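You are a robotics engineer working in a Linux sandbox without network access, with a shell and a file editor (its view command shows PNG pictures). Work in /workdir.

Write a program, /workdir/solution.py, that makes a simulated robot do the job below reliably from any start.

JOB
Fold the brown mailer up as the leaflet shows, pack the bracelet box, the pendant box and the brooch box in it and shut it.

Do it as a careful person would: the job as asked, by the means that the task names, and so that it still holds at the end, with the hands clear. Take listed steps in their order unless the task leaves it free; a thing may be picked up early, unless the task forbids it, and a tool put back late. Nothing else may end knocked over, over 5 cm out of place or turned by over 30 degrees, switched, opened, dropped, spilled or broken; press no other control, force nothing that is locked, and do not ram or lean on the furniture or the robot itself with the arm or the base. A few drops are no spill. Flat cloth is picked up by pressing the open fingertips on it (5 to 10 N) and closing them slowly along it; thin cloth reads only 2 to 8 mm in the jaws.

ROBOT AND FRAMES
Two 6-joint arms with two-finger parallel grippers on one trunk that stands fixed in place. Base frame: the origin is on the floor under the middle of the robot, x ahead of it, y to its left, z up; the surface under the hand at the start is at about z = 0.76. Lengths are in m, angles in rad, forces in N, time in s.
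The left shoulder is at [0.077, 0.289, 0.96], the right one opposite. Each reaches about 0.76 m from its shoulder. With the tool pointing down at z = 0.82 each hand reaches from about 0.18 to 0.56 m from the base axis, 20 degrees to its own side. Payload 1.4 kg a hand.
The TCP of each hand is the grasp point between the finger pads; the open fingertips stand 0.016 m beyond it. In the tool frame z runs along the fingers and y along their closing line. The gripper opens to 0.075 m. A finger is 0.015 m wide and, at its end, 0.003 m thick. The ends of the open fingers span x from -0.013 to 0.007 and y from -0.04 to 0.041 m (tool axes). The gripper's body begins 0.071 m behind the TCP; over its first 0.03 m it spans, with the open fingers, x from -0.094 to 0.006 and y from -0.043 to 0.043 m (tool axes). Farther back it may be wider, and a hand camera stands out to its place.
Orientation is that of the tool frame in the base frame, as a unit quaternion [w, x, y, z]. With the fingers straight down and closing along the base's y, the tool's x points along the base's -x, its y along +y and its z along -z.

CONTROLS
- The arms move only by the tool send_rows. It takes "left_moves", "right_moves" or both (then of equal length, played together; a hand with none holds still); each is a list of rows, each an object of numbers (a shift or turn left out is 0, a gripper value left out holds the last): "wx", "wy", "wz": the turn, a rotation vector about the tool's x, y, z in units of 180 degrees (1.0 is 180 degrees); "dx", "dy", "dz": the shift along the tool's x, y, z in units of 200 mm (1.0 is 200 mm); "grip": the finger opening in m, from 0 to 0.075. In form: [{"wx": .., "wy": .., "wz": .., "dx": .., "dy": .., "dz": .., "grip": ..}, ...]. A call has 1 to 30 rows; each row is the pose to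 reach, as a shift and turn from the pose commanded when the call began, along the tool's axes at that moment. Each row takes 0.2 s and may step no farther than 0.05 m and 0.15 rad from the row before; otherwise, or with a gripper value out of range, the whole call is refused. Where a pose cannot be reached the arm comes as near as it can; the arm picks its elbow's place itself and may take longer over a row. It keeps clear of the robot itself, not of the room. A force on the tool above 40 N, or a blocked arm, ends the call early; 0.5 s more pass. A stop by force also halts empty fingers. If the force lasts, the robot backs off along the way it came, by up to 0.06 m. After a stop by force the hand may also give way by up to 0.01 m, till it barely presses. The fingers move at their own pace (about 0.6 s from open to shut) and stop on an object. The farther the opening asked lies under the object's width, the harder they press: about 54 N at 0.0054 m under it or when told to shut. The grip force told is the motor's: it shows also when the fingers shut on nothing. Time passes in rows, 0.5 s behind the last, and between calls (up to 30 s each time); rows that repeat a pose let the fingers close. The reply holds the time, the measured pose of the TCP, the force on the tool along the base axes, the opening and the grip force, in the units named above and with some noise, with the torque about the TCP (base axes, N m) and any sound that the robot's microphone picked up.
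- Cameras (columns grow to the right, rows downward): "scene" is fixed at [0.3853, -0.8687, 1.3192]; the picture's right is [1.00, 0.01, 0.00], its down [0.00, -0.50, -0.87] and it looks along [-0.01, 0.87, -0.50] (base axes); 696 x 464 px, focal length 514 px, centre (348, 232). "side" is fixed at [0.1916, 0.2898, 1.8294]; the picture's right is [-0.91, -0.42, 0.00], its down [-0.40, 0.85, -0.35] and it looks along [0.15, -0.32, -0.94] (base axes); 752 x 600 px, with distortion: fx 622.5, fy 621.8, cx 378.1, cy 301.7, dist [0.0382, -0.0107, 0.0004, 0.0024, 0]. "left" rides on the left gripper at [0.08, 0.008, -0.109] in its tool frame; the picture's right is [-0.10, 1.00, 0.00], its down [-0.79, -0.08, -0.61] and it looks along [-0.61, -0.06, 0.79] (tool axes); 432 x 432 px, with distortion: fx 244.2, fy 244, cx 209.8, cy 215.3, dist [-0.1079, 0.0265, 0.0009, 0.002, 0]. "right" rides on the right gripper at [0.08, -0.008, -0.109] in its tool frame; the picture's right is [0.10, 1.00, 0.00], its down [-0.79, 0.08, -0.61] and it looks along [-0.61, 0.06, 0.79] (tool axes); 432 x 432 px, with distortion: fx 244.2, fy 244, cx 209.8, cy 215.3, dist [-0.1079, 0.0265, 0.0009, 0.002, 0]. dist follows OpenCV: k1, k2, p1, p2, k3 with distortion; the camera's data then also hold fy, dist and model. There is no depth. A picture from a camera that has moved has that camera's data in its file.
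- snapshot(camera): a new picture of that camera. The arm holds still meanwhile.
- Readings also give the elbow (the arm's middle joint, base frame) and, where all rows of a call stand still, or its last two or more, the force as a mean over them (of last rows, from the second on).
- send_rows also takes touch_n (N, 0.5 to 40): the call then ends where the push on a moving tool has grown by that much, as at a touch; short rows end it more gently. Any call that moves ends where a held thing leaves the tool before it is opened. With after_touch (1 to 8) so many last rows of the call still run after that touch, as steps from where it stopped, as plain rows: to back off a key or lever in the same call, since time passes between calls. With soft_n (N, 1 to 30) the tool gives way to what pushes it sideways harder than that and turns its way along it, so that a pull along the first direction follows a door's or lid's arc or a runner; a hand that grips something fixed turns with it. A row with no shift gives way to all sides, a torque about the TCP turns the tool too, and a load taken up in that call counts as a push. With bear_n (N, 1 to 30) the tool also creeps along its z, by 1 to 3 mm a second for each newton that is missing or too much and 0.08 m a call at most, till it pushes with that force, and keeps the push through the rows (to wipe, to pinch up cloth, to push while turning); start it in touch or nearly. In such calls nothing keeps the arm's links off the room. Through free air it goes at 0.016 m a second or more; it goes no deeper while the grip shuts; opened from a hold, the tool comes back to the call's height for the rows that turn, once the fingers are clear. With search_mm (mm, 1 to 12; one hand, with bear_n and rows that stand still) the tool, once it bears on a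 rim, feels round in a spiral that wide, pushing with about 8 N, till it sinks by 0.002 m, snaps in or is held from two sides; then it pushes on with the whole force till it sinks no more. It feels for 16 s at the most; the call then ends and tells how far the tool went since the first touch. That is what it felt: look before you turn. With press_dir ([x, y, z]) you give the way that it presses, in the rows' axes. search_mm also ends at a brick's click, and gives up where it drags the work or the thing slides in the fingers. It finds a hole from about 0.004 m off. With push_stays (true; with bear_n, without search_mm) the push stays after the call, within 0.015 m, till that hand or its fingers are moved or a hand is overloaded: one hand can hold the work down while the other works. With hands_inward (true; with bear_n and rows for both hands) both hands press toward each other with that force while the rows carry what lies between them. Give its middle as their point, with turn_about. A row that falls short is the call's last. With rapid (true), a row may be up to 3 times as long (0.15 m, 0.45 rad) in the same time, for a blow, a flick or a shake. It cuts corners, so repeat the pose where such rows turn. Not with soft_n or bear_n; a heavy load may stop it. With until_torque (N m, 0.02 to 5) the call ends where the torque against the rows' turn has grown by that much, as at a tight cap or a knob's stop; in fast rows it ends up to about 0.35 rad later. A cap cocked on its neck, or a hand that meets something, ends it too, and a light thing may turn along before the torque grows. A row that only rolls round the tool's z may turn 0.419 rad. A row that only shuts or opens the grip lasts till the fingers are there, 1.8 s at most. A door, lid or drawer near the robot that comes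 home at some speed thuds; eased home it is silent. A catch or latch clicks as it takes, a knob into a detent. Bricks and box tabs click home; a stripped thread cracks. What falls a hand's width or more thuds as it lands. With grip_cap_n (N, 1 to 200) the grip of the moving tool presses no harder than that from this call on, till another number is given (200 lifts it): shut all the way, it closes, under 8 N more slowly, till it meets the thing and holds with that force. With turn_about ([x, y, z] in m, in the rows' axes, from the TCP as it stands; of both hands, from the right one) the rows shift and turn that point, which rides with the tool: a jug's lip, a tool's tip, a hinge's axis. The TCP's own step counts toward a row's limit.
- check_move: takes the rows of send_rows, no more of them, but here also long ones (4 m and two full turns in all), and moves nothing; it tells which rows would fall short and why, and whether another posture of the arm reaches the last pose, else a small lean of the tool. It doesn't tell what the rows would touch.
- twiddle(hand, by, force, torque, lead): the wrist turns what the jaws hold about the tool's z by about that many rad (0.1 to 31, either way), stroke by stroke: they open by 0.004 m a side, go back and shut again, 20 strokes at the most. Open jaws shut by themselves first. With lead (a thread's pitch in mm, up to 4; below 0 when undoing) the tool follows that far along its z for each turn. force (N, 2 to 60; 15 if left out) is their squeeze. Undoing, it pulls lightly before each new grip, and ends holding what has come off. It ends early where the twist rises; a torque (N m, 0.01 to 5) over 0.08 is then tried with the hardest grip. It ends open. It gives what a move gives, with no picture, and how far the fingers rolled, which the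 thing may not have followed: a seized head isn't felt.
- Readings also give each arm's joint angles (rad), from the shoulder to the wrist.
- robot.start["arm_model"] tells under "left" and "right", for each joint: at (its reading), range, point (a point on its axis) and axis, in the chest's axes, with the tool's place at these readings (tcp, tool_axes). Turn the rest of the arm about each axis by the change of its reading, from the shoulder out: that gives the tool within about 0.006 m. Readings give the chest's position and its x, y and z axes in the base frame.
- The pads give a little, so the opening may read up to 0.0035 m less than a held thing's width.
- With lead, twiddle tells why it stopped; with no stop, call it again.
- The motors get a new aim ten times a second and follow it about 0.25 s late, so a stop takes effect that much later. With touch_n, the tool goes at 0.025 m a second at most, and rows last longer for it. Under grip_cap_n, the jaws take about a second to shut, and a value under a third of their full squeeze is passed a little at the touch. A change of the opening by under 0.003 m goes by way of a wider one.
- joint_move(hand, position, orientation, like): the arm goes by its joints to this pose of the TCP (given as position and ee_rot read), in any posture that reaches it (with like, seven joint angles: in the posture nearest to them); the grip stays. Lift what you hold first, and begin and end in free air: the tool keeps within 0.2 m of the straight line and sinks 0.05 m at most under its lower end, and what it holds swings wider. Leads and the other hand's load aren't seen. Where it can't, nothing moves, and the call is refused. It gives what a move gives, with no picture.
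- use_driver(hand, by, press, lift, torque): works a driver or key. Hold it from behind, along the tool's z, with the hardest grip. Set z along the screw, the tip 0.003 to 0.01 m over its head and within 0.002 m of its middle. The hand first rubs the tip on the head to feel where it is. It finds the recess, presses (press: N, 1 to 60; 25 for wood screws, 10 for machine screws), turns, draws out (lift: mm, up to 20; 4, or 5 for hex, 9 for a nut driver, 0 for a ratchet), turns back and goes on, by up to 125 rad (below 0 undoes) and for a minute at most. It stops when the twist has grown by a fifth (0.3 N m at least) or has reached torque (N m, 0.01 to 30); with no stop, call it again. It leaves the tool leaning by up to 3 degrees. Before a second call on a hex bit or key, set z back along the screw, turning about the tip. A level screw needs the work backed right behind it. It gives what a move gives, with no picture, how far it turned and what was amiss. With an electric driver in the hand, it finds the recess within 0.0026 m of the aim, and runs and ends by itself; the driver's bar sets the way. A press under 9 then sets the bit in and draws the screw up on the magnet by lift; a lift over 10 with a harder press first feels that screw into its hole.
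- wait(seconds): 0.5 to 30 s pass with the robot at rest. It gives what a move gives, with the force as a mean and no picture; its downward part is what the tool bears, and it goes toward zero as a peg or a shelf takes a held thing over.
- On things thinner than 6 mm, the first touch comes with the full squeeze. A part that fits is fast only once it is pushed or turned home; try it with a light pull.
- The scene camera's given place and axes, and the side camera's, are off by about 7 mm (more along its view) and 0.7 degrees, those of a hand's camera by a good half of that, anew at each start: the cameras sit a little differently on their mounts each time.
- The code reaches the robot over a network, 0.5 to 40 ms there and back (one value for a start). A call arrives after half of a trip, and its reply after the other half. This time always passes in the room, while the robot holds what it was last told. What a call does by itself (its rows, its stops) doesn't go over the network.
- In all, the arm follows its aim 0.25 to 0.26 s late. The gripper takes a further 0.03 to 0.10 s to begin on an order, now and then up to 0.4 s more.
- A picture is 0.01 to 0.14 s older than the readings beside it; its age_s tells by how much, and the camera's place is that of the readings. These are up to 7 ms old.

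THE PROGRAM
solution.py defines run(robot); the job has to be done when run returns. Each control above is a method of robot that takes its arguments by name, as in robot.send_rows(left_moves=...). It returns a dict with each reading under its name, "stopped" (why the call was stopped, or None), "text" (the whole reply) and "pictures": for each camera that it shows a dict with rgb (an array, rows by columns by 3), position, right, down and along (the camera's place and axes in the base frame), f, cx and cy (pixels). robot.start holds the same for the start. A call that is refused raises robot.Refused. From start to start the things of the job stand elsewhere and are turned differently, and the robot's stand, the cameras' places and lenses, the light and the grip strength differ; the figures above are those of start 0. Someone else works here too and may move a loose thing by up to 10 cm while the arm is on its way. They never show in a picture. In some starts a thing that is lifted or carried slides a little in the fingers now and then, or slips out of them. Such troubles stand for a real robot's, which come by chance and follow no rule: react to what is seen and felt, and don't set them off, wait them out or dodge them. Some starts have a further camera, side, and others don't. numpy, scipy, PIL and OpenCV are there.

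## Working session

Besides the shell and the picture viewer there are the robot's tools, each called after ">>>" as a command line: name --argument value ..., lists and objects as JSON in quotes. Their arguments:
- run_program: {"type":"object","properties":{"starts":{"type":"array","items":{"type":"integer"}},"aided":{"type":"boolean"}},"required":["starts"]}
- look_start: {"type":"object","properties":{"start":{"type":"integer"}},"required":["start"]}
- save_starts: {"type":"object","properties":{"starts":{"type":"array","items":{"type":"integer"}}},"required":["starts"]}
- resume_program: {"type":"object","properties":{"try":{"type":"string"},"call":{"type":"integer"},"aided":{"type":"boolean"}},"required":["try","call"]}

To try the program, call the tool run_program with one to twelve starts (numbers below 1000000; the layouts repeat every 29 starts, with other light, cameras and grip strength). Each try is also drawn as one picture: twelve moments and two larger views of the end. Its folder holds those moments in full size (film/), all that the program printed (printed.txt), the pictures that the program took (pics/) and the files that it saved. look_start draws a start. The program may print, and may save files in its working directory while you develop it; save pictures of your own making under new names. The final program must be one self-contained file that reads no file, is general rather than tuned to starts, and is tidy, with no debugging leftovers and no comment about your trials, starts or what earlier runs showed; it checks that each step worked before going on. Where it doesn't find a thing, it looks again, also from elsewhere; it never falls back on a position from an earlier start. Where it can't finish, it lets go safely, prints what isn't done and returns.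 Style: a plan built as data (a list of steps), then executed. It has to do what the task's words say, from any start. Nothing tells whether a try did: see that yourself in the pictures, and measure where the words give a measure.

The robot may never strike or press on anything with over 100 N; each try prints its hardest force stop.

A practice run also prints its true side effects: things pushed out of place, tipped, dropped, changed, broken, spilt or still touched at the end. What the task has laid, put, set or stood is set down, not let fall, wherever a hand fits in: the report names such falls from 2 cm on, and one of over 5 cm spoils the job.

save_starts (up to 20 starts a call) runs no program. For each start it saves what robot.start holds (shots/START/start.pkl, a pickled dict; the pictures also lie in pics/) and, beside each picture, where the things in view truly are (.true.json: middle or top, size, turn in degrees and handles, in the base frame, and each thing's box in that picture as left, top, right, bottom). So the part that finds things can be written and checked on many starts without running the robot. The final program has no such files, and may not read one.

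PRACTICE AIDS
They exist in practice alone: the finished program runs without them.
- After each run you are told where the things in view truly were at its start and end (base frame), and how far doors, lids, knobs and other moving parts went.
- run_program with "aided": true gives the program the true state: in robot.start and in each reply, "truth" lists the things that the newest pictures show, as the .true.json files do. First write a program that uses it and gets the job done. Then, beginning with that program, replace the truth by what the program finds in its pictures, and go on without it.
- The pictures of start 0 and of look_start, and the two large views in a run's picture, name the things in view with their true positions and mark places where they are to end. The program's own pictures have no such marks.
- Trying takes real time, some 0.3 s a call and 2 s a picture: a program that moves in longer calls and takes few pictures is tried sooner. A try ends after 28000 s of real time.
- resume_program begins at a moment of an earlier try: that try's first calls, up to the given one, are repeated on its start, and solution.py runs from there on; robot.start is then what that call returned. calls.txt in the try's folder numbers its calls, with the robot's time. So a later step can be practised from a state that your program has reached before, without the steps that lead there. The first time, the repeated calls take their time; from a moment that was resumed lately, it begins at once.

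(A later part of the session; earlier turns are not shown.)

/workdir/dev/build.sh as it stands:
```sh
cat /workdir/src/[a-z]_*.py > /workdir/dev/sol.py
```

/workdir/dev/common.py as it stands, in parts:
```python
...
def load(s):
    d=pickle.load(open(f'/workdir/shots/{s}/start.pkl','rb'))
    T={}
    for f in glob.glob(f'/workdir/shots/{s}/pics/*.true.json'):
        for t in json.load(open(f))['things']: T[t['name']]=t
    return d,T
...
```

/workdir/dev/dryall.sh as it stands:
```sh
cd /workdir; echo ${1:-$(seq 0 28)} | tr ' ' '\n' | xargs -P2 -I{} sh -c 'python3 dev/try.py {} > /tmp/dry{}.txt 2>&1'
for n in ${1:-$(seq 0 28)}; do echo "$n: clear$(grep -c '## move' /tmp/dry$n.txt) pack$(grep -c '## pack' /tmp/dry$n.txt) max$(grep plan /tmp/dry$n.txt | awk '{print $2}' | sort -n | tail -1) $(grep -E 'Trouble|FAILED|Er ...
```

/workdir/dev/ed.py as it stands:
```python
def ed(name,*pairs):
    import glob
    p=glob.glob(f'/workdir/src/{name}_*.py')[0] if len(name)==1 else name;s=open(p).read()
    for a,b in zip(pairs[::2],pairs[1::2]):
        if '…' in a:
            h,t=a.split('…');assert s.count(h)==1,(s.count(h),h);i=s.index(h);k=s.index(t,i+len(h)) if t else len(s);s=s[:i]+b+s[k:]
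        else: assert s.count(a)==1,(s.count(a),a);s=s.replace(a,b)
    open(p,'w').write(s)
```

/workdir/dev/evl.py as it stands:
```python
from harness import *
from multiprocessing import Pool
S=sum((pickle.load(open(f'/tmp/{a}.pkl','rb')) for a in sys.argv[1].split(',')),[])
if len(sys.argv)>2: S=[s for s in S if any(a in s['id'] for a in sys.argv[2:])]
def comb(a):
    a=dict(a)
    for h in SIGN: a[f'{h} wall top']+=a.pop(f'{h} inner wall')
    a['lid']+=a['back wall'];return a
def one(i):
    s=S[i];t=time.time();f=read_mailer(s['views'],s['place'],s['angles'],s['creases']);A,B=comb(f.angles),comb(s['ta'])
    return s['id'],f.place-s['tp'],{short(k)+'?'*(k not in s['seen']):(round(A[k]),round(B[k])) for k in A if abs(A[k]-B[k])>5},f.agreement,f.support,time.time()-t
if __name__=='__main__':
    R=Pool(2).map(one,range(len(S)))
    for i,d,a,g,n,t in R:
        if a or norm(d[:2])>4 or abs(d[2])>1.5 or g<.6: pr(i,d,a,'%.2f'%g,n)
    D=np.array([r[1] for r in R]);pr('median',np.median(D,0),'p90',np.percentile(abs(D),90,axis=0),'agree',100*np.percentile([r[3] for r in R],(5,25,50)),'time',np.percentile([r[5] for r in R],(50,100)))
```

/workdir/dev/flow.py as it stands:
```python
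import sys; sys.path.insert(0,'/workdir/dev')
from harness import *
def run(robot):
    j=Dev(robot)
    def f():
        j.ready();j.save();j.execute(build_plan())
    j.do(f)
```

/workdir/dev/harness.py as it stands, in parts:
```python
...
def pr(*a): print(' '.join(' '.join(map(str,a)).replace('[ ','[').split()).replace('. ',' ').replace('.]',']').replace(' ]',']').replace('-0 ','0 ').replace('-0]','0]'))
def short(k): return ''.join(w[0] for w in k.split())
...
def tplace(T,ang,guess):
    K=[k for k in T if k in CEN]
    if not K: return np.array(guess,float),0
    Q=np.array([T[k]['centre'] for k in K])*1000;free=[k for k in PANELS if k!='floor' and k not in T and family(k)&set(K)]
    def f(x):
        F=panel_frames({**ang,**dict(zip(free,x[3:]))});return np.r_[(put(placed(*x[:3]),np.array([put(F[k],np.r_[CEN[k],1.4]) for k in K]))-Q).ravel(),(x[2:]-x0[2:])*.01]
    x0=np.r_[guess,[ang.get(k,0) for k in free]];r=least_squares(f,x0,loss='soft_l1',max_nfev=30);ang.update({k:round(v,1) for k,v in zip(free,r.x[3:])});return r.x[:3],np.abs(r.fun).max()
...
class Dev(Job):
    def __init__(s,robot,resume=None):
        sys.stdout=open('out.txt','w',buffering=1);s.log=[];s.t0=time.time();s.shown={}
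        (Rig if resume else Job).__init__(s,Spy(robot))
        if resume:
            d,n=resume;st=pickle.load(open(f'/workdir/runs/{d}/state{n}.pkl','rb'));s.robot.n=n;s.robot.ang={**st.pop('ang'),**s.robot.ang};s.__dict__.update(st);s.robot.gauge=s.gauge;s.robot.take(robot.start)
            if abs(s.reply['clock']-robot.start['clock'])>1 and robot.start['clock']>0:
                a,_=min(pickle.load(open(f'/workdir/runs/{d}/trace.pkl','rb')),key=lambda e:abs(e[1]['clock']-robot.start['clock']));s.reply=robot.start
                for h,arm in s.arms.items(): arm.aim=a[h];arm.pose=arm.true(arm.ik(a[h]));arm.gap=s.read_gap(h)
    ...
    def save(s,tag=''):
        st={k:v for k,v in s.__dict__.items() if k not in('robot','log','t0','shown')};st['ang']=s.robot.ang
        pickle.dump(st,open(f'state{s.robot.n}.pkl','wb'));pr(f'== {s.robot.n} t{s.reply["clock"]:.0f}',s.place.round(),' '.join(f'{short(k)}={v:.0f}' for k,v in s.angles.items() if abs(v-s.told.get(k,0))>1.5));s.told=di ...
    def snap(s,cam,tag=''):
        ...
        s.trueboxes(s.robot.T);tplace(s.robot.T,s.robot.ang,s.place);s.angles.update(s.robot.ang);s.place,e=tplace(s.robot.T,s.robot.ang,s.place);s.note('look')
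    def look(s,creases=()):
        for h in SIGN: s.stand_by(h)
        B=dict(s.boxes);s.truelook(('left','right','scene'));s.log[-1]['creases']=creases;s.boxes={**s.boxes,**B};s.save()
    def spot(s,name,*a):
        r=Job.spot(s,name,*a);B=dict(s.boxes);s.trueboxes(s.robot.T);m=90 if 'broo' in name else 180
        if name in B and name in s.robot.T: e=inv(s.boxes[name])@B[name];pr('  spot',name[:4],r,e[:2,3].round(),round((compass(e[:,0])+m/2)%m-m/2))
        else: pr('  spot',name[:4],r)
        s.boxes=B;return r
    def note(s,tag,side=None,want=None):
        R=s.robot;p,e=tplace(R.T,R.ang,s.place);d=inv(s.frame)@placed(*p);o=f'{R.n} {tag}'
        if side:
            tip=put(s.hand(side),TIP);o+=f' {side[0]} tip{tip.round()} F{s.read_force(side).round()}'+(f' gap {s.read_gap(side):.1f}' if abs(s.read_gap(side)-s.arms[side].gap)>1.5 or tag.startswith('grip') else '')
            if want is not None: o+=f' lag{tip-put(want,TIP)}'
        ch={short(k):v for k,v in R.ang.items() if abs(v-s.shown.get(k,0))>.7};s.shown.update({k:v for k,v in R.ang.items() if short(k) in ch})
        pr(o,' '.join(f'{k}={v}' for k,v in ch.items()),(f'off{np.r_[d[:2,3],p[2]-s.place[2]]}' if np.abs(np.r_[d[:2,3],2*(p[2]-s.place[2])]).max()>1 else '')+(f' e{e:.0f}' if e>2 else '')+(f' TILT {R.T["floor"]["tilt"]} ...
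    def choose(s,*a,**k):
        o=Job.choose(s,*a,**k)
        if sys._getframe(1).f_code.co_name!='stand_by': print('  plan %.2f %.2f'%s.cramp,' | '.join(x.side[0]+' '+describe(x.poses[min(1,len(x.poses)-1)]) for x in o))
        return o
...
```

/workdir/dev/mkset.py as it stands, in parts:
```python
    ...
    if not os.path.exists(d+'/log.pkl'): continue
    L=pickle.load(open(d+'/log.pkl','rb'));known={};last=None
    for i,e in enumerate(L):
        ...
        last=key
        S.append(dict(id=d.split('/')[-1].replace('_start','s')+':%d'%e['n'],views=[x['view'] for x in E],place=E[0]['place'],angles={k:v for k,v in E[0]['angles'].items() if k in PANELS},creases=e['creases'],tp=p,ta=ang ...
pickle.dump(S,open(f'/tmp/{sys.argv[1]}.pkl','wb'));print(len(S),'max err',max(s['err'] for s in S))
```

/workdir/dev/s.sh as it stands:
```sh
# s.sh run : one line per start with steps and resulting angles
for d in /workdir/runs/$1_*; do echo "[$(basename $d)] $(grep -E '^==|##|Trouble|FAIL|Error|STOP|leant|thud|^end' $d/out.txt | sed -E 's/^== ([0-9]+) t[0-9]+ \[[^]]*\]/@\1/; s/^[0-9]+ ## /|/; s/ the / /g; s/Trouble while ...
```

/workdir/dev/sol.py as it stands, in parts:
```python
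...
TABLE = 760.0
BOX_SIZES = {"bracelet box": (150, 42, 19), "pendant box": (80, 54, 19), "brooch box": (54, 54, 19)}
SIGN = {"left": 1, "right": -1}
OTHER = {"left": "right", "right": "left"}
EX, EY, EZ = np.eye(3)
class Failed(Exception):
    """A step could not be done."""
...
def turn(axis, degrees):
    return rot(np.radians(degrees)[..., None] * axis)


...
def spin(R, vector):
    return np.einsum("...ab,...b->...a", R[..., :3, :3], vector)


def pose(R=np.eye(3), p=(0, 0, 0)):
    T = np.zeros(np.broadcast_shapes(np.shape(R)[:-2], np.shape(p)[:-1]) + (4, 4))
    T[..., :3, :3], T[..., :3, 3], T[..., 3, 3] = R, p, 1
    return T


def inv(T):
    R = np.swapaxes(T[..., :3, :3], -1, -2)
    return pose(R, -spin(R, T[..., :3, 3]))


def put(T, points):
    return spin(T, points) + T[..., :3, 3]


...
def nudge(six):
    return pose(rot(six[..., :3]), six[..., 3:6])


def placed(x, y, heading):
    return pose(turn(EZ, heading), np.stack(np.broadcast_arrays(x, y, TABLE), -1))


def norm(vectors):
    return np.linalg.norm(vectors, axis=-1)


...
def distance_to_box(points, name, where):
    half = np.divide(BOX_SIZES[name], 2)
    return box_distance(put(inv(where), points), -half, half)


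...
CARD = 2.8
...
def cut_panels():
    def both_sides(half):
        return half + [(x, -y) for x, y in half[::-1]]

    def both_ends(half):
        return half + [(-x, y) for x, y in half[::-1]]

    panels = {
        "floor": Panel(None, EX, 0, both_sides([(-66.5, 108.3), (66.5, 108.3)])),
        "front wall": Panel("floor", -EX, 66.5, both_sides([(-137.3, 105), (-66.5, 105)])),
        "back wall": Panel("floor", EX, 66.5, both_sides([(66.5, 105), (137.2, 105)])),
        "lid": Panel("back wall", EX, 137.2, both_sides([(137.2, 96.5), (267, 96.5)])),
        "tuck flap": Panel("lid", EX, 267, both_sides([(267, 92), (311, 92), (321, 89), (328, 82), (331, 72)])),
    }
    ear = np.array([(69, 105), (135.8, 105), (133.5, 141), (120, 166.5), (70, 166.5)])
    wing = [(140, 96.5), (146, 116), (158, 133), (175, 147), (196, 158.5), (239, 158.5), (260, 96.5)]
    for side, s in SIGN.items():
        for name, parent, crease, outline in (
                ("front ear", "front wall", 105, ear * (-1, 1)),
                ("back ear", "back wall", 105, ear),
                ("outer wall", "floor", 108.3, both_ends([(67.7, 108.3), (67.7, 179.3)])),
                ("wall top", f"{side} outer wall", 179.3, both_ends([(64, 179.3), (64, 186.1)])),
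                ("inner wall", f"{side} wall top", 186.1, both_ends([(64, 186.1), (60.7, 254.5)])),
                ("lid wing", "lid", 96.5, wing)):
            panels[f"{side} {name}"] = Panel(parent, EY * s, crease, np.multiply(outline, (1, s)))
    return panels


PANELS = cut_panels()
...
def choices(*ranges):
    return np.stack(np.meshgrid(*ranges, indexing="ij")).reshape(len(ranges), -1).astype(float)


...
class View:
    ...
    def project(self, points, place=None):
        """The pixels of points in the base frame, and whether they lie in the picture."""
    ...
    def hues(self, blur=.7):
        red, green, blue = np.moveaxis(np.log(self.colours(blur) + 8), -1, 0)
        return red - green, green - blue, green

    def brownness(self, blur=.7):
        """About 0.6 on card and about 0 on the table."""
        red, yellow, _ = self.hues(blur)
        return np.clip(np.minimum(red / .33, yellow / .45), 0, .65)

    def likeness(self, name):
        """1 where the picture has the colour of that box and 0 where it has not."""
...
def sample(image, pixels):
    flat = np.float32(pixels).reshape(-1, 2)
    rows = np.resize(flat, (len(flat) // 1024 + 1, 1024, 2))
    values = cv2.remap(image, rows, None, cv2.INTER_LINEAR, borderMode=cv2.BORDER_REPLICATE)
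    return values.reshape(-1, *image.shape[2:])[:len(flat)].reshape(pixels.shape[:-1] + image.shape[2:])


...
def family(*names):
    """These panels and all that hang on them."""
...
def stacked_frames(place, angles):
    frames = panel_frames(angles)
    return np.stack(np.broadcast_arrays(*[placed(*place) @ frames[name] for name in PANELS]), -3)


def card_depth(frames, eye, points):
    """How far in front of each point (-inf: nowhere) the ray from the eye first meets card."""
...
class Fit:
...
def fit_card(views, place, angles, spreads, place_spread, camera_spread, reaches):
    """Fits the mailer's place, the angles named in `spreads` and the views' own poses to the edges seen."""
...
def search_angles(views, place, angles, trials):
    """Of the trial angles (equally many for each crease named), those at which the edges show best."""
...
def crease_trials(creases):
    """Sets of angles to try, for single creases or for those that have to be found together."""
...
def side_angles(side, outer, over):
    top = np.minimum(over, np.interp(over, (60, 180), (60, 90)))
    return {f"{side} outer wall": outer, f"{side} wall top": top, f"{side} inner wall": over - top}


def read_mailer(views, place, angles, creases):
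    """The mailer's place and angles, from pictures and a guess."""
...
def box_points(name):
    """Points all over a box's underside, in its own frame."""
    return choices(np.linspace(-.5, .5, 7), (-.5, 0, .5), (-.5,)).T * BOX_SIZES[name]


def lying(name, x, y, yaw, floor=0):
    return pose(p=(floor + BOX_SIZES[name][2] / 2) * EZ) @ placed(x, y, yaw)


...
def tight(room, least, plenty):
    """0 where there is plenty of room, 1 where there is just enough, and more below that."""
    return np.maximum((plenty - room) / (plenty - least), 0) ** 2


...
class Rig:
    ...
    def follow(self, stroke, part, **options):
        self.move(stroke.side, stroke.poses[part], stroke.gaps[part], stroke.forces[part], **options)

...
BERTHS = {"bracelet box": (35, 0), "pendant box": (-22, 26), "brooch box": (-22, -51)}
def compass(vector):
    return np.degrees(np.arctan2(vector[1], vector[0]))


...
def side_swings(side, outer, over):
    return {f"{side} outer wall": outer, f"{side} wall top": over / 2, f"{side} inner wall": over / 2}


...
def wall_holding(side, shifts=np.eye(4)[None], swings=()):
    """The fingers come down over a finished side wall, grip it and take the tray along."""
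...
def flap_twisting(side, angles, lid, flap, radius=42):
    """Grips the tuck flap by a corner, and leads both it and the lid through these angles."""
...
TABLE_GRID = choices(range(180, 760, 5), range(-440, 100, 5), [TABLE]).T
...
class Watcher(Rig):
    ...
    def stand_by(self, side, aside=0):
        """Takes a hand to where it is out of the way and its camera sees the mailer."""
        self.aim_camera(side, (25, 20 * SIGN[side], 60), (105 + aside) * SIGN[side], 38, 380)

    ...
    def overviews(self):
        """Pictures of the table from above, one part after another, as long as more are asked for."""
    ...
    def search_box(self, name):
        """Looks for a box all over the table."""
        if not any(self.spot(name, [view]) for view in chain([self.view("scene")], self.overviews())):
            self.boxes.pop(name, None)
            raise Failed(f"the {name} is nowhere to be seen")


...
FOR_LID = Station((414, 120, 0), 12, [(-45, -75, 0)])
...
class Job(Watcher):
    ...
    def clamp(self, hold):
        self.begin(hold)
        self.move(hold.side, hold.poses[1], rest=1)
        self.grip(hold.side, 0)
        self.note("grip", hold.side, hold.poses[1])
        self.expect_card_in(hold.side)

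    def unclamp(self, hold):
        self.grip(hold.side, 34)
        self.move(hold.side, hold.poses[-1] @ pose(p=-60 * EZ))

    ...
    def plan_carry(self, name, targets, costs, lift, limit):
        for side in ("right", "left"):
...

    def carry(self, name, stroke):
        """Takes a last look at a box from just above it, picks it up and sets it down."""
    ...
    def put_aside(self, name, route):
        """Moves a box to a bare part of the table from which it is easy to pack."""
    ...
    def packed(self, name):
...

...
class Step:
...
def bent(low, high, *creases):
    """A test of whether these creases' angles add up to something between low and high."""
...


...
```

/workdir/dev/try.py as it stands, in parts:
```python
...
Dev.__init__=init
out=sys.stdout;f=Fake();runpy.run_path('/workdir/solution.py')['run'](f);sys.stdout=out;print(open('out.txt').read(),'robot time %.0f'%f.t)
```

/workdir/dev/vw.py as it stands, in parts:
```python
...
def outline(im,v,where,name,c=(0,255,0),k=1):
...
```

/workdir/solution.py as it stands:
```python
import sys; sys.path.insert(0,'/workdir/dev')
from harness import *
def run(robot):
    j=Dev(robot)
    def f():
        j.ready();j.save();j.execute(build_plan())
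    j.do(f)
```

View /workdir/tmp/a.png

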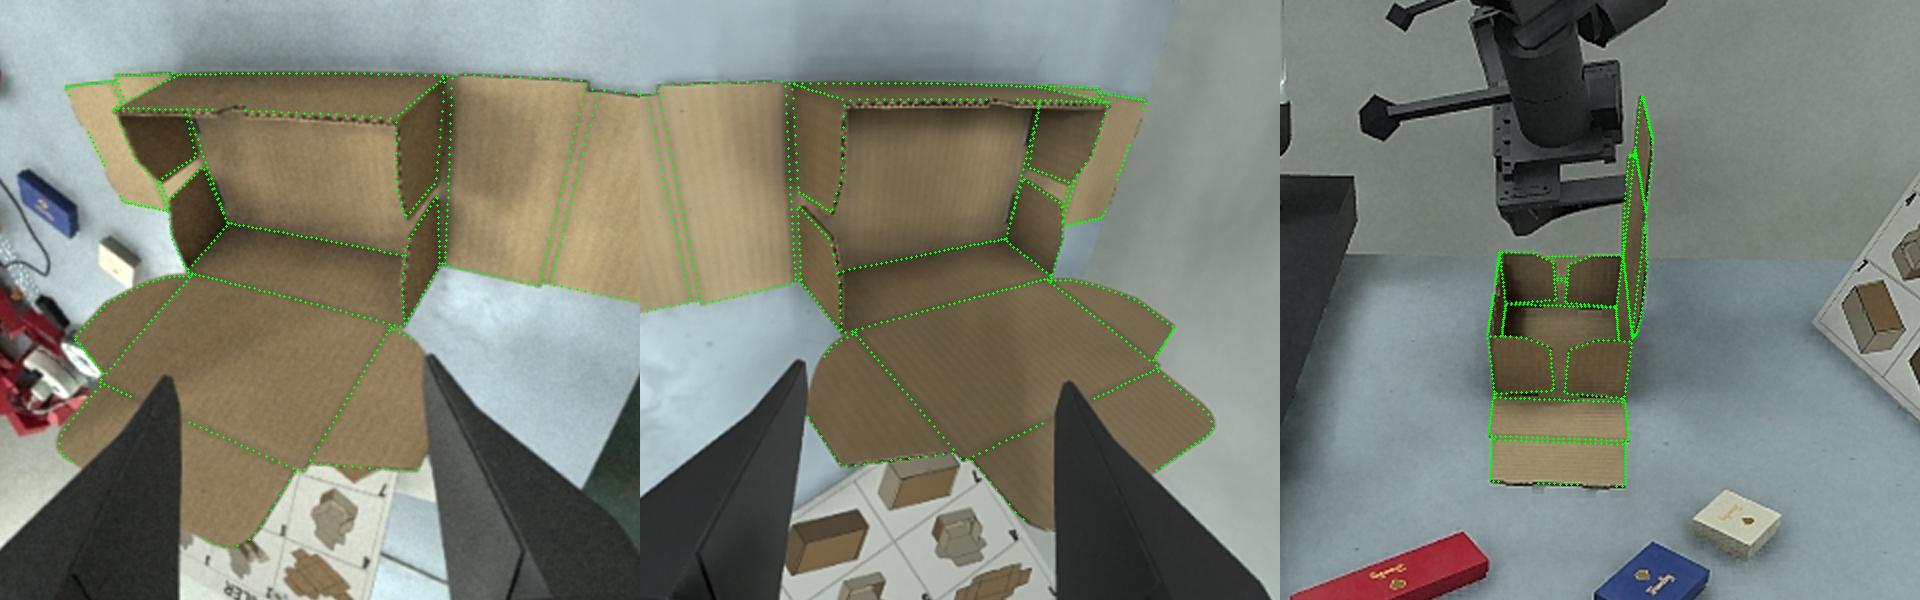

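```bash
cd /workdir/dev; python3 - <<'E'
from ed import ed
ed('c','''    doubts: dict
''','''    amiss: set  # panels whose edges are not where the fit has them
''','''    doubts = np.sqrt…

def search_place''','''    owners = np.concatenate([edge[0] for edge in edges])
    met, due = (np.bincount(owners, marks, len(PANELS)) for marks in (good, outline))
    return Fit(where, {name: float(angle) for name, angle in bent.items()}, set(compress(PANELS, met < .6 * due - 4)),
               good.sum() / max(outline.sum(), 1), good.sum(), (sharpness / np.outer(scale, scale))[-6:, -6:])
''','''def side_angles(side…def box_points(name):''','''def read_mailer(views, place, guesses, creases):
    """The mailer's place and angles; the search widens for as long as the pictures disagree with the result."""
    starts = [view.pose for view in views]

    def fit(place, angles, spreads, reaches):
        for view, start in zip(views, starts):
            view.pose = start
        return fit_card(views, place, angles, spreads, (10, 10, 3), (.008, 2.5), reaches)

    def refined(place, angles, creases):
        place = fit(place, angles, {}, (14, 9, 5)).place
        for trials in crease_trials(creases):
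            angles = {**angles, **search_angles(views, place, angles, trials)}
        return fit(place, angles, {name: 5 for name in angles if name in creases or abs(angles[name]) > 6}, (7, 5, 3, 3))

    def merit(result):
        return result.support * (2 - 1 / max(result.agreement, .01))

    best = refined(place, guesses[0], creases)
    for reach, swing in ((126, 36), (288, 90)):
        for angles in guesses:
            if best.agreement < .75:
                fit(place, angles, {}, (1,))
                best = max(best, refined(search_place(views, place, angles, reach, swing), angles, creases), key=merit)
    if best.amiss:
        suspects = {name for name in best.angles if family(name) & best.amiss}
        best = max(best, refined(best.place, best.angles, suspects | set(creases)), key=merit)
    fit(best.place, best.angles, {}, (9, 5, 3))
    return best


''','side_angles(name.split()[0], outer, over)','side_swings(name.split()[0], outer, over, np.interp(over, (0, 60, 180), (0, 60, 90)))',
'''def find_box(view, name, spots):…def find_table_edges''','''def box_corners(name, where):
    return put(where[..., None, :, :], choices(*[(-.5, .5)] * 3).T * BOX_SIZES[name])


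class BoxJudge:
    """Rates poses of a box by how well its outline fits one picture."""

    def __init__(self, view, name):
        self.view, self.name, self.size = view, name, np.array(BOX_SIZES[name], float)
        self.image = np.dstack([view.likeness(name), view.hues(1)[2], view.open])
        self.normals = np.repeat([EX, EY, -EX, -EY], 7, 0)
        along = np.cross(EZ, self.normals) * np.tile(np.linspace(-.85, .85, 7), 4)[:, None]
        self.rim = (self.normals + along + EZ) * self.size / 2

    def coloured(self, points):
        pixels, inside = self.view.project(points)
        return inside & (sample(cv2.blur(self.image[..., 0] * self.view.open, (7, 7)), pixels) > .25)

    def scores(self, boxes, widths):
        if len(boxes) > 2000:
            return np.concatenate([self.scores(half, widths) for half in np.array_split(boxes, 2)])
        top, out = put(boxes[:, None], self.rim), spin(boxes[:, None], self.normals)
        facing_eye = ((self.view.pose[:3, 3] - top) * out).sum(-1, keepdims=True) > 0
        foot, steps = top - self.size[2] * boxes[:, None, :3, 2] * facing_eye, np.multiply.outer(widths, out)
        pixels, inside = self.view.project(np.stack([foot - steps, top - 2 * steps, foot + steps]))
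        colour, light, seen = np.moveaxis(sample(self.image, pixels), -1, 0)
        contrast = (light[1] - light[2]) * (1 if self.name == "brooch box" else -1)
        match = (.8 * colour[0] + .2 * colour[1] - colour[2]) * np.interp(contrast, (-.05, .12), (.3, 1))
        return (match * inside.all(0) * seen.min(0)).mean((0, 2))


def find_box(view, name, spots):
    """The pose, near one of the spots, at which a box on the table fits the picture best, and how well (up to 1)."""
    judge = BoxJudge(view, name)
    spots = spots[judge.coloured(np.c_[spots, np.full(len(spots), TABLE + judge.size[2])])]
    if not len(spots):
        return None, 0
    number, yaw = choices(range(len(spots)), range(0, 360 // len(symmetries(name)), 10))
    places = np.c_[spots[number.astype(int)], yaw]
    best = places[judge.scores(lying(name, *places.T), [7]).argmax()]
    for step in (2.5, 1.5, 1, .5, .3):
        near = best + step * choices(*[range(-2, 3)] * 3).T
        best = near[judge.scores(lying(name, *near.T), [1.5, 3, 6]).argmax()]
    return lying(name, *best), judge.scores(lying(name, *best)[None], [6])[0]


def find_box_at_tray(views, name, place, angles, random):
    """The same from several pictures, for a box that lies in the tray or leans on it."""
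    judges, frames = [BoxJudge(view, name) for view in views], stacked_frames(place, angles)
    spots = put(placed(*place), choices(range(-63, 64, 9), range(-171, 110, 9), range(12, 90, 10)).T)
    coloured = np.array([judge.coloured(spots + 5 * EZ) for judge in judges])
    hidden = np.array([card_depth(frames, view.pose[:3, 3], spots + 5 * EZ) > 0 for view in views])
    spots = spots[(coloured | hidden).all(0) & (coloured & ~hidden).any(0)]
    if not len(spots):
        return None, 0

    def scores(boxes, widths):
        afloat = np.abs(box_corners(name, boxes)[..., 2].min(-1) - TABLE - CARD)
        tilt = norm(boxes[:, :2, 2])
        return (np.mean([judge.scores(boxes, widths) for judge in judges], 0)
                - np.minimum(.006 * afloat, .08) - np.minimum(.3 * tilt, .04))

    yaw, pitch = choices(range(0, 180, 15), (0, -20, 20, -40, 40, -65, 65))
    boxes = pose(turn(EZ, yaw) @ turn(EY, pitch), random.permutation(spots)[:300, None]).reshape(-1, 4, 4)
    boxes = boxes[box_corners(name, boxes)[..., 2].min(-1) > TABLE - 12]
    for size in np.geomspace(1, .12, 9):
        best = boxes[np.argsort(-scores(boxes, [2 + 6 * size]))[:int(2 + 10 * size)]]
        shakes = nudge(random.normal(size=(80, 1, 6)) * size * (.15, .15, .1, 5, 5, 5))
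        boxes = np.r_[best, (best @ shakes).reshape(-1, 4, 4)]
    return boxes[0], max(judge.scores(boxes[:1], [5])[0] for judge in judges)


''','''def lying(name, x, y, yaw, floor=0):
    return pose(p=(floor + BOX_SIZES[name][2] / 2) * EZ) @ placed(x, y, yaw)
''','''def lying(name, x, y, yaw):
    return pose(p=BOX_SIZES[name][2] / 2 * EZ) @ placed(x, y, yaw)


def symmetries(name):
    length, width, _ = BOX_SIZES[name]
    return pose(turn(EZ, np.arange(0, 360, 90 if length == width else 180)))
''')
ed('a','import chain, islice','import chain, compress, islice')
ed('e','''def side_swings(side, outer, over):…def side_raising''','','''def symmetries(name):…def carrying''','',
'''def berths(name):…def viewing''','''def berths(name, others):
    """Places for a box in the tray and their costs; it is tilted a little, so that the fingers stay clear of the wall."""
    length, width, height = BOX_SIZES[name]
    end = min(51, 84 - length / 2)
    spots = np.r_[[(*BERTHS[name], 0)], choices((-24, 0, 26), np.linspace(-end, end, 5), (0, 22, 41)).T]
    level = pose(turn(EZ, 90), spots + (CARD + height / 2) * EZ)
    middle = put(level[:, None], box_points(name) * (1, 1, 0))
    room = np.min([distance_to_box(middle, *other).min(1) for other in others.items()] + [np.full(len(spots), 99)], 0)
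    spot = spots[(tight(room, 0, 4) + norm((spots - spots[0]) / (90, 250, 25))).argmin()]
    tilt = np.array([6, 9, 12, 15, 18.0])
    rise = (height * np.cos(np.radians(tilt)) + width * np.sin(np.radians(tilt))) / 2
    return pose(turn(EY, -np.sign(spot[0]) * tilt) @ turn(EZ, 90), spot + np.outer(CARD + rise, EZ)), (tilt / 20) ** 2


''')
ed('b','''def panel_frames(angles):''','''def side_swings(side, outer, over, top=None):
    """Angles of a side flap whose inner wall is bent `over` from its outer wall, at two creases."""
    top = over / 2 if top is None else top
    return {f"{side} outer wall": outer, f"{side} wall top": top, f"{side} inner wall": over - top}


def panel_frames(angles):''')
ed('f','''    def look(self, creases=()):…    def overviews(self):''','''    def look(self, creases=()):
        """Measures the mailer and what lies in it; the creases named are searched over their whole range."""
        for aside in (0, 35, -25):
            for side in SIGN:
                with suppress(Failed):
                    self.stand_by(side, aside)
            views = [self.view(camera) for camera in (*SIGN, "scene")]
            fit = read_mailer(views, self.place, (self.angles, self.seen_angles), creases)
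            if fit.agreement > .72 and fit.support > 150:
                break
        else:
            raise Failed("the mailer cannot be made out in the pictures")
        self.fit = fit
        self.place, self.angles = fit.place, fit.angles
        for side in self.standing_sides():
            self.angles.update({**side_swings(side, 90, 180), f"{side} front ear": 90, f"{side} back ear": 90})
        self.seen_angles = dict(self.angles)
        self.boxes.update({name: self.frame @ where for name, where in self.packed.items()})
        if self.erected() and self.angles["tuck flap"] < 30:
            self.look_into_tray(views[:2])

    def look_into_tray(self, views):
        for name in BOX_SIZES:
            if name not in self.boxes or self.at_tray(name):
                where, score = find_box_at_tray(views, name, self.place, self.angles, self.random)
                self.note(f"tray {name} {score:.2f}")
                if score > .4:
                    self.boxes[name] = where
        inside = {name: inv(self.frame) @ where for name, where in self.boxes.items()}
        self.packed = {name: where for name, where in inside.items() if (np.abs(box_corners(name, where)) < (76, 108, 67)).all()}

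    def at_tray(self, name):
        """Whether a box is in the tray or leans on it."""
        x, y, z = (inv(self.frame) @ self.boxes[name])[:3, 3]
        return abs(x) < 70 and abs(y) < 110 or z > 18

    def standing_sides(self):
        return [side for side in SIGN if self.angles[f"{side} outer wall"] > 82
                and self.angles[f"{side} wall top"] + self.angles[f"{side} inner wall"] > 135]

    def erected(self):
        return len(self.standing_sides()) == 2

''','''        self.casts = dict.fromkeys''','''        self.seen_angles = dict(self.angles)
        self.packed = {}
        self.bare = np.zeros(len(TABLE_GRID), bool)
        self.casts = dict.fromkeys''')
ed('g','''    def standing_sides(self):…    def on_table''','','{**side_swings(side, 38, 78), f"{side} inner wall": 0}','side_swings(side, 38, 39, 39)',
'''        if not self.packed(name):…    # ------------------------------------------------------------ working''','''        stroke = self.plan_carry(name, *berths(name, self.packed), 105, 6 if self.at_tray(name) or name in self.set_aside else 3.6)
        if stroke:
            self.carry(name, stroke)
        else:
            self.put_aside(name, [self.place])
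            self.set_aside.add(name)

''','''        self.latched = dict.fromkeys(SIGN, 0)
''','''        self.latched = dict.fromkeys(SIGN, 0)
        self.set_aside = set()
''','''        if not self.spot(name, [self.view(side)], 150):
            self.search_box(name)
        moved''','''        if not (self.at_tray(name) or self.spot(name, [self.view(side)], 150)):
            self.search_box(name)
        moved''','''    def tuck_flap(self, side):''','''    def lean_lid(self, side):
        """Bends the lid back by its flap, out of the way of the hand that packs."""
        lid = np.r_[np.linspace(self.angles["lid"], -46, 5)[1:], -32, -20]
        hold, bend = self.choose(wall_holding(OTHER[side]), flap_twisting(side, self.angles, lid, 0 * lid + self.angles["tuck flap"]))
        self.clamp(hold)
        self.clamp(bend)
        self.follow(bend, slice(2, 6), speed=40, rest=10)
        self.follow(bend, slice(6, None), speed=40)
        self.angles["lid"] = lid[-1]
        self.unclamp(bend)
        self.unclamp(hold)

    def tuck_flap(self, side):''')
ed('h','''    plan += [Step(f"pack the {name}", Job.pack, name, lambda job, name=name: job.packed(name), FOR_LID, tries=9)''','''    plan += [Step("lean the lid back", Job.lean_lid, "right", lid_is_clear, FOR_LID, ("lid", "tuck flap"), tries=2, vital=False)]
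    plan += [Step(f"pack the {name}", Job.pack, name, lambda job, name=name: name in job.packed, FOR_LID, tries=9)''',
'''def is_shut(job):''','''def lid_is_clear(job):
    return bent(0, 80, "back wall", "lid")(job) or len(job.packed) == len(BOX_SIZES)


def is_shut(job):''')
E
sh build.sh; python3 - <<'E'
s=open('/workdir/dev/mkset.py').read()
s=s.replace("known={};last=None","known={};last=None;prev={k:0 for k in PANELS if k!='floor'}").replace("err=err,T=T))","err=err,T=T,prev=prev));prev=ang")
open('/workdir/dev/mkset.py','w').write(s)
s=open('/workdir/dev/evl.py').read()
s=s.replace("s['angles'],s['creases']","(s['angles'],s['prev']),s['creases']").replace("if abs(A[k]-B[k])>5}","if abs(A[k]-B[k])>(8 if 'ear' in k or k not in s['seen'] else 40 if B[k]>170 and 'top' in k else 5)}|{short(k):'amiss' for k in f.amiss}")
open('/workdir/dev/evl.py','w').write(s)
E
python3 mkset.py setA 069 065; python3 evl.py setA; cat > evb.py <<'E'
from harness import *
S=sum((pickle.load(open(f'/tmp/{a}.pkl','rb')) for a in sys.argv[1].split(',')),[])
for s in S:
    if s['ta']['right outer wall']<80 or s['ta']['tuck flap']>30: continue
    f=read_mailer(s['views'],s['place'],(s['angles'],s['prev']),s['creases']);o=[]
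    for name in BOX_SIZES:
        t=time.time();w,sc=find_box_at_tray(s['views'][:2],name,f.place,f.angles,np.random.default_rng(0))
        T=s['T'].get(name);tr=None if T is None else put(inv(placed(*s['tp'])),T['centre']*1000)
        if tr is not None and abs(tr[1])>200: tr=None
        if sc>.15 or tr is not None: o.append(f"{name[:4]} {sc:.2f} "+('' if w is None else f"{(inv(placed(*f.place))@w)[:3,3].round()} y{compass(w[:,0])%180:.0f} t{np.degrees(np.arccos(w[2,2])):.0f}")+(' NONE' if tr is None else f" true {tr.round()} y{T['yaw']%180:.0f} t{T.get('tilt',0)}")+f' {time.time()-t:.1f}s')
    if o: pr(s['id'],' | '.join(o))
E
python3 evb.py setA
```

```text
158 max err 1.6940271541537868
069s14:67 [3.8 1.5 0.1] {} 0.98 806
069s14:310 [1.4 -0.8 -0.1] {'lbe': (99, 90)} 0.95 855
069s5:319 [0.8 -1.2 0.2] {'lfe': (81, 90), 'rfe': (81, 90)} 0.90 825
069s5:334 [0.5 -0.5 0.3] {'rwt': 'amiss'} 0.87 791
069s7:46 [3.4 2.7 0] {} 0.95 743
median [0.4 -0.3 0.1] p90 [2 1.8 0.3] agree [91.7 93.7 96.2] time [0.5 2.6]
065s14:363 broo 0.34 [ -1 -149 42] y69 t59 NONE 0.4s
065s14:374 broo 0.25 [ -8 -122 33] y78 t68 NONE 0.3s
065s14:385 broo 0.35 [-17 -146 44] y60 t58 NONE 0.3s
065s14:401 brac 0.90 [29 -7 30] y86 t15 true [37 -2 12] y90 t0 0.5s | broo 0.40 [51 -32 32] y41 t51 NONE 0.8s
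065s14:411 brac 0.72 [37 -8 16] y91 t2 true [37 -2 12] y90 t0 0.5s
065s14:427 brac 0.79 [43 -9 13] y93 t5 true [44 -1 12] y90 t0 0.5s | pend 0.63 [-19 25 8] y91 t0 true [-20 25 12] y91 t0 0.6s | broo 0.21 [-9 10 14] y91 t2 NONE 0.9s
069s0:365 broo 0.37 [ 58 -123 61] y110 t60 NONE 0.4s
069s0:376 broo 0.27 [ 58 -141 79] y105 t54 NONE 0.3s
069s0:388 broo 0.21 [ 59 -122 34] y85 t69 NONE 0.3s
069s0:412 brac 0.84 [38 -9 12] y92 t5 true [38 -2 12] y90 t0 0.5s | broo 0.43 [49 7 36] y54 t80 NONE 0.8s
069s14:358 broo 0.43 [ 56 -122 61] y107 t59 NONE 0.3s
069s16:355 broo 0.38 [ 56 -118 63] y128 t58 NONE 0.3s
069s16:366 broo 0.20 [ 66 -123 33] y69 t66 NONE 0.3s
069s16:382 brac 0.75 [35 1 11] y91 t0 true [34 -1 12] y91 t0 0.5s
069s27:334 broo 0.33 [-10 -135 52] y104 t60 NONE 0.3s
069s27:345 broo 0.37 [50 99 79] y98 t60 NONE 0.3s
069s27:352 broo 0.31 [ 37 -139 48] y108 t60 NONE 0.3s
069s27:368 brac 0.94 [37 -6 11] y93 t4 true [36 -1 12] y90 t0 0.5s | broo 0.41 [47 5 33] y12 t56 NONE 0.5s
069s27:384 brac 0.95 [45 -4 11] y92 t4 true [44 1 12] y88 t0 0.5s | pend 0.62 [-19 23 8] y90 t1 true [-20 22 12] y90 t0 0.5s | broo 0.17 [37 18 20] y94 t16 NONE 0.8s
069s27:400 brac 0.94 [44 -4 11] y91 t4 true [44 1 12] y88 t0 0.6s | pend 0.73 [-20 23 8] y88 t2 true [-20 22 12] y90 t0 0.6s
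069s5:308 broo 0.31 [ 59 -122 64] y125 t65 NONE 0.4s
069s5:319 broo 0.34 [ 63 -129 56] y112 t62 NONE 0.4s
069s5:334 brac 0.84 [17 -56 51] y76 t34 true [15 -56 54] y76 t34 0.7s | broo 0.17 [42 -87 13] y180 t0 NONE 0.5s
069s7:343 broo 0.39 [ 49 -109 70] y96 t60 NONE 0.4s
069s7:354 broo 0.42 [ 52 -123 60] y133 t59 NONE 0.3s
069s7:371 brac 0.00 true [168 -21 9] y91 t0 0.0s
069s7:382 brac 0.21 [ 45 -111 65] y30 t47 true [89 -20 9] y90 t0 0.2s | broo 0.45 [ 48 -119 63] y132 t59 NONE 0.4s
```

```bash
cd /workdir/dev; python3 - <<'E'
from ed import ed
ed('c','''        return np.float32(np.interp(self.brownness(1), (.04, .19, .42, .55), (0, 1, 1, 0)))''','''        cream = np.float32(np.interp(self.brownness(1), (.04, .19, .42, .55), (0, 1, 1, 0)))
        return cv2.morphologyEx(cream, cv2.MORPH_OPEN, np.ones((5, 5)))''',
'''    def scores(self, boxes, widths):
        if len(boxes) > 2000:
            return np.concatenate([self.scores(half, widths) for half in np.array_split(boxes, 2)])
''','''    def behind_wall(self, points, tray):
        points, eye = put(inv(tray), points), put(inv(tray), self.view.pose[:3, 3])
        at_rim = points + (eye - points) * np.maximum(73 - points[..., 2:], 0) / (eye[2] - points[..., 2:])
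        return np.not_equal(*((np.abs(each[..., :2]) < (65, 100)).all(-1) for each in (points, at_rim)))

    def scores(self, boxes, widths, tray=None):
        if len(boxes) > 2000:
            return np.concatenate([self.scores(half, widths, tray) for half in np.array_split(boxes, 2)])
''','''        return (match * inside.all(0)''','''        if tray is not None:
            match = np.where(self.behind_wall(foot + steps, tray), .6 - colour[2], match)
        return (match * inside.all(0)''','judge.scores(boxes, widths) for','judge.scores(boxes, widths, placed(*place)) for',
'''    for size in np.geomspace(1, .12, 9):…def find_table_edges''','''    for size in np.geomspace(1, .12, 9):
        best = boxes[np.argsort(-scores(boxes, [2 + 6 * size]))[:int(2 + 10 * size)]]
        shakes = nudge(random.normal(size=(80, 1, 6)) * size * (.15, .15, .1, 5, 5, 5))
        boxes = np.r_[best, (best @ shakes).reshape(-1, 4, 4)]
    level = [find_box(view, name, np.unique(spots[:, :2], axis=0), placed(*place)) for view in views]
    boxes = np.array([boxes[0]] + [where for where, score in level if score])
    best = (scores(boxes, [3, 6]) - .04 * (np.arange(len(boxes)) == 0)).argmax()
    return boxes[best], max(judge.scores(boxes, [5])[best] for judge in judges)


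''','''def find_box(view, name, spots):…def find_box_at_tray''','''def find_box(view, name, spots, tray=None):
    """The pose, near one of the spots, at which a box lying flat fits the picture best, and how well (up to 1)."""
    judge, floor = BoxJudge(view, name), pose(p=CARD * (tray is not None) * EZ)
    spots = spots[judge.coloured(np.c_[spots, np.full(len(spots), TABLE + judge.size[2])])]
    if not len(spots):
        return None, 0
    number, yaw = choices(range(len(spots)), range(0, 360 // len(symmetries(name)), 10))
    places = np.c_[spots[number.astype(int)], yaw]
    best = places[judge.scores(floor @ lying(name, *places.T), [7], tray).argmax()]
    for step in (2.5, 1.5, 1, .5, .3):
        near = best + step * choices(*[range(-2, 3)] * 3).T
        best = near[judge.scores(floor @ lying(name, *near.T), [1.5, 3, 6], tray).argmax()]
    where = floor @ lying(name, *best)
    return where, judge.scores(where[None], [6])[0]


''')
E
sh build.sh; python3 evb.py setA | sed 's/ [0-9.]*s//2g'
```

```text
065s14:401 brac 0.74 [38 -4 12] y91 t0 true [37 -2 12] y90 t0 0.7s
065s14:411 brac 0.74 [38 -3 12] y90 t0 true [37 -2 12] y90 t0 0.7s
065s14:427 brac 0.69 [45 0 12] y90 t0 true [44 -1 12] y90 t0 0.8s | pend 0.69 [-21 25 9] y91 t0 true [-20 25 12] y91 t0
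069s0:412 brac 0.74 [38 -4 12] y90 t0 true [38 -2 12] y90 t0 0.8s
069s16:382 brac 0.74 [34 3 12] y91 t0 true [34 -1 12] y91 t0 0.8s
069s27:368 brac 0.76 [37 1 12] y90 t0 true [36 -1 12] y90 t0 0.8s
069s27:384 brac 0.70 [46 2 12] y90 t0 true [44 1 12] y88 t0 0.7s | pend 0.69 [-21 24 9] y89 t2 true [-20 22 12] y90 t0
069s27:400 brac 0.74 [45 2 12] y88 tnan true [44 1 12] y88 t0 0.7s | pend 0.66 [-21 24 9] y90 t1 true [-20 22 12] y90 t0
069s5:334 brac 0.84 [17 -56 51] y76 t34 true [15 -56 54] y76 t34 0.9s
069s7:371 brac 0.00 true [168 -21 9] y91 t0 0.0s
069s7:382 brac 0.02 [ 49 -111 43] y61 t25 true [89 -20 9] y90 t0 0.2s/workdir/dev/evb.py:10: RuntimeWarning: invalid value encountered in arccos
  if sc>.15 or tr is not None: o.append(f"{name[:4]} {sc:.2f} "+('' if w is None else f"{(inv(placed(*f.place))@w)[:3,3].round()} y{compass(w[:,0])%180:.0f} t{np.degrees(np.arccos(w[2,2])):.0f}")+(' NONE' if tr is None else f" true {tr.round()} y{T['yaw']%180:.0f} t{T.get('tilt',0)}")+f' {time.time()-t:.1f}s')
```

```bash
cd /workdir/dev; python3 - <<'E'
s=open('harness.py').read()
a=s.index("    def look(s,creases=()):");b=s.index("    def spot(s,name")
s=s[:a]+'''    def look(s,creases=()):
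        if os.getcwd().startswith('/tmp'):
            for h in SIGN: s.stand_by(h)
            s.packed={k:inv(s.frame)@w for k,w in s.boxes.items() if s.erected() and s.at_tray(k)};return s.save()
        try: Job.look(s,creases)
        finally: s.log[-1]['creases']=creases
        T={k:v for e in s.log[-3:] for k,v in e['truth'].items()};A={**s.angles,**{k:t['now'] for k,t in T.items() if 'now' in t and k in PANELS}};p,_=tplace(T,dict(A),s.place)
        bad=[f'{short(k)} {s.angles[k]:.0f}/{v:.0f}' for k,v in A.items() if abs(v-s.angles[k])>(9 if 'ear' in k else 12 if 'top' in k or 'inner' in k else 5)]
        bad+=[f"{k[:4]} {(s.boxes[k][:3,3]-T[k]['centre']*1000).round()}" for k in s.boxes if k in T and s.at_tray(k) and norm(s.boxes[k][:3,3]-T[k]['centre']*1000)>7]
        if bad or np.abs((p-s.place)*(1,1,3)).max()>4 or s.fit.agreement<.84 or s.fit.amiss: pr('  SEEN',(s.place-p).round(),'%.2f'%s.fit.agreement,*bad,*['?'+short(k) for k in s.fit.amiss])
        s.save()
'''+s[b:]
s=s.replace("abs(v-s.told.get(k,0))>1.5));s.told=dict(s.angles)","abs(v-s.told.get(k,0))>3.5));s.told={k:v if abs(v-s.told.get(k,0))>3.5 else s.told.get(k,0) for k,v in s.angles.items()}")
s=s.replace("s.__dict__.update(st);s.robot.gauge","s.__dict__.update({'packed':{},'set_aside':set(),'seen_angles':st['angles'],**st});s.angles={k:v for k,v in s.angles.items() if k in PANELS};s.robot.gauge")
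open('harness.py','w').write(s)
E
sed -i 's/|STOP|/|STOP|SEEN|TRAVEL|/' s.sh; cp flow.py ../solution.py; sh build.sh; sh dryall.sh | cut -c1-300; grep -h TRAVEL /tmp/dry*.txt | awk '{print $2,$6}' | sort | uniq -c | sort -k3 -n | tail -5
```

```text
Still running in the background as job /tmp/bash_jobs.1000/bacb93c45e83 (pid 12292).
```

```bash
cat /tmp/bash_jobs.1000/bacb93c45e83/stdout | sed 's/  robot time//' | tr '\n' '|'
```

```text
0: clear2 pack4 max1.98  752|1: clear1 pack3 max1.98  712|2: clear1 pack5 max2.72  726|3: clear1 pack4 max1.98  713|4: clear2 pack3 max1.98  718|5: clear0 pack4 max1.98  692|6: clear0 pack4 max1.98  712|7: clear0 pack3 max1.98  716|8: clear0 pack4 max1.98  690|9: clear3 pack3 max1.98  736|10: clear2 pack3 max3.19  715|11: clear1 pack3 max2.10  689|12: clear1 pack4 max2.72  713|13: clear2 pack3 max1.81  707|14: clear1 pack5 max2.72  771|15: clear10 pack10 max3.71   9  move the boxes out of the way: there is no room for the hands.;  9  pack the pendant box: there is no room for the hands.;  1 FAILED 291 could not pack the pendant box ['execute']; 603|16: clear2 pack3 max1.98  714|17: clear1 pack3 max2.72  697|18: clear0 pack4 max1.98  714|19: clear1 pack3 max2.72  741|20: clear3 pack3 max1.98  762|21: clear1 pack4 max1.98  733|22: clear1 pack3 max2.10  688|23: clear0 pack3 max1.98  691|24: clear0 pack3 max1.98  667|25: clear1 pack3 max1.98  695|26: clear0 pack4 max1.98  691|27: clear1 pack3 max2.72  690|28: clear0 pack3 max1.81  701|
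```

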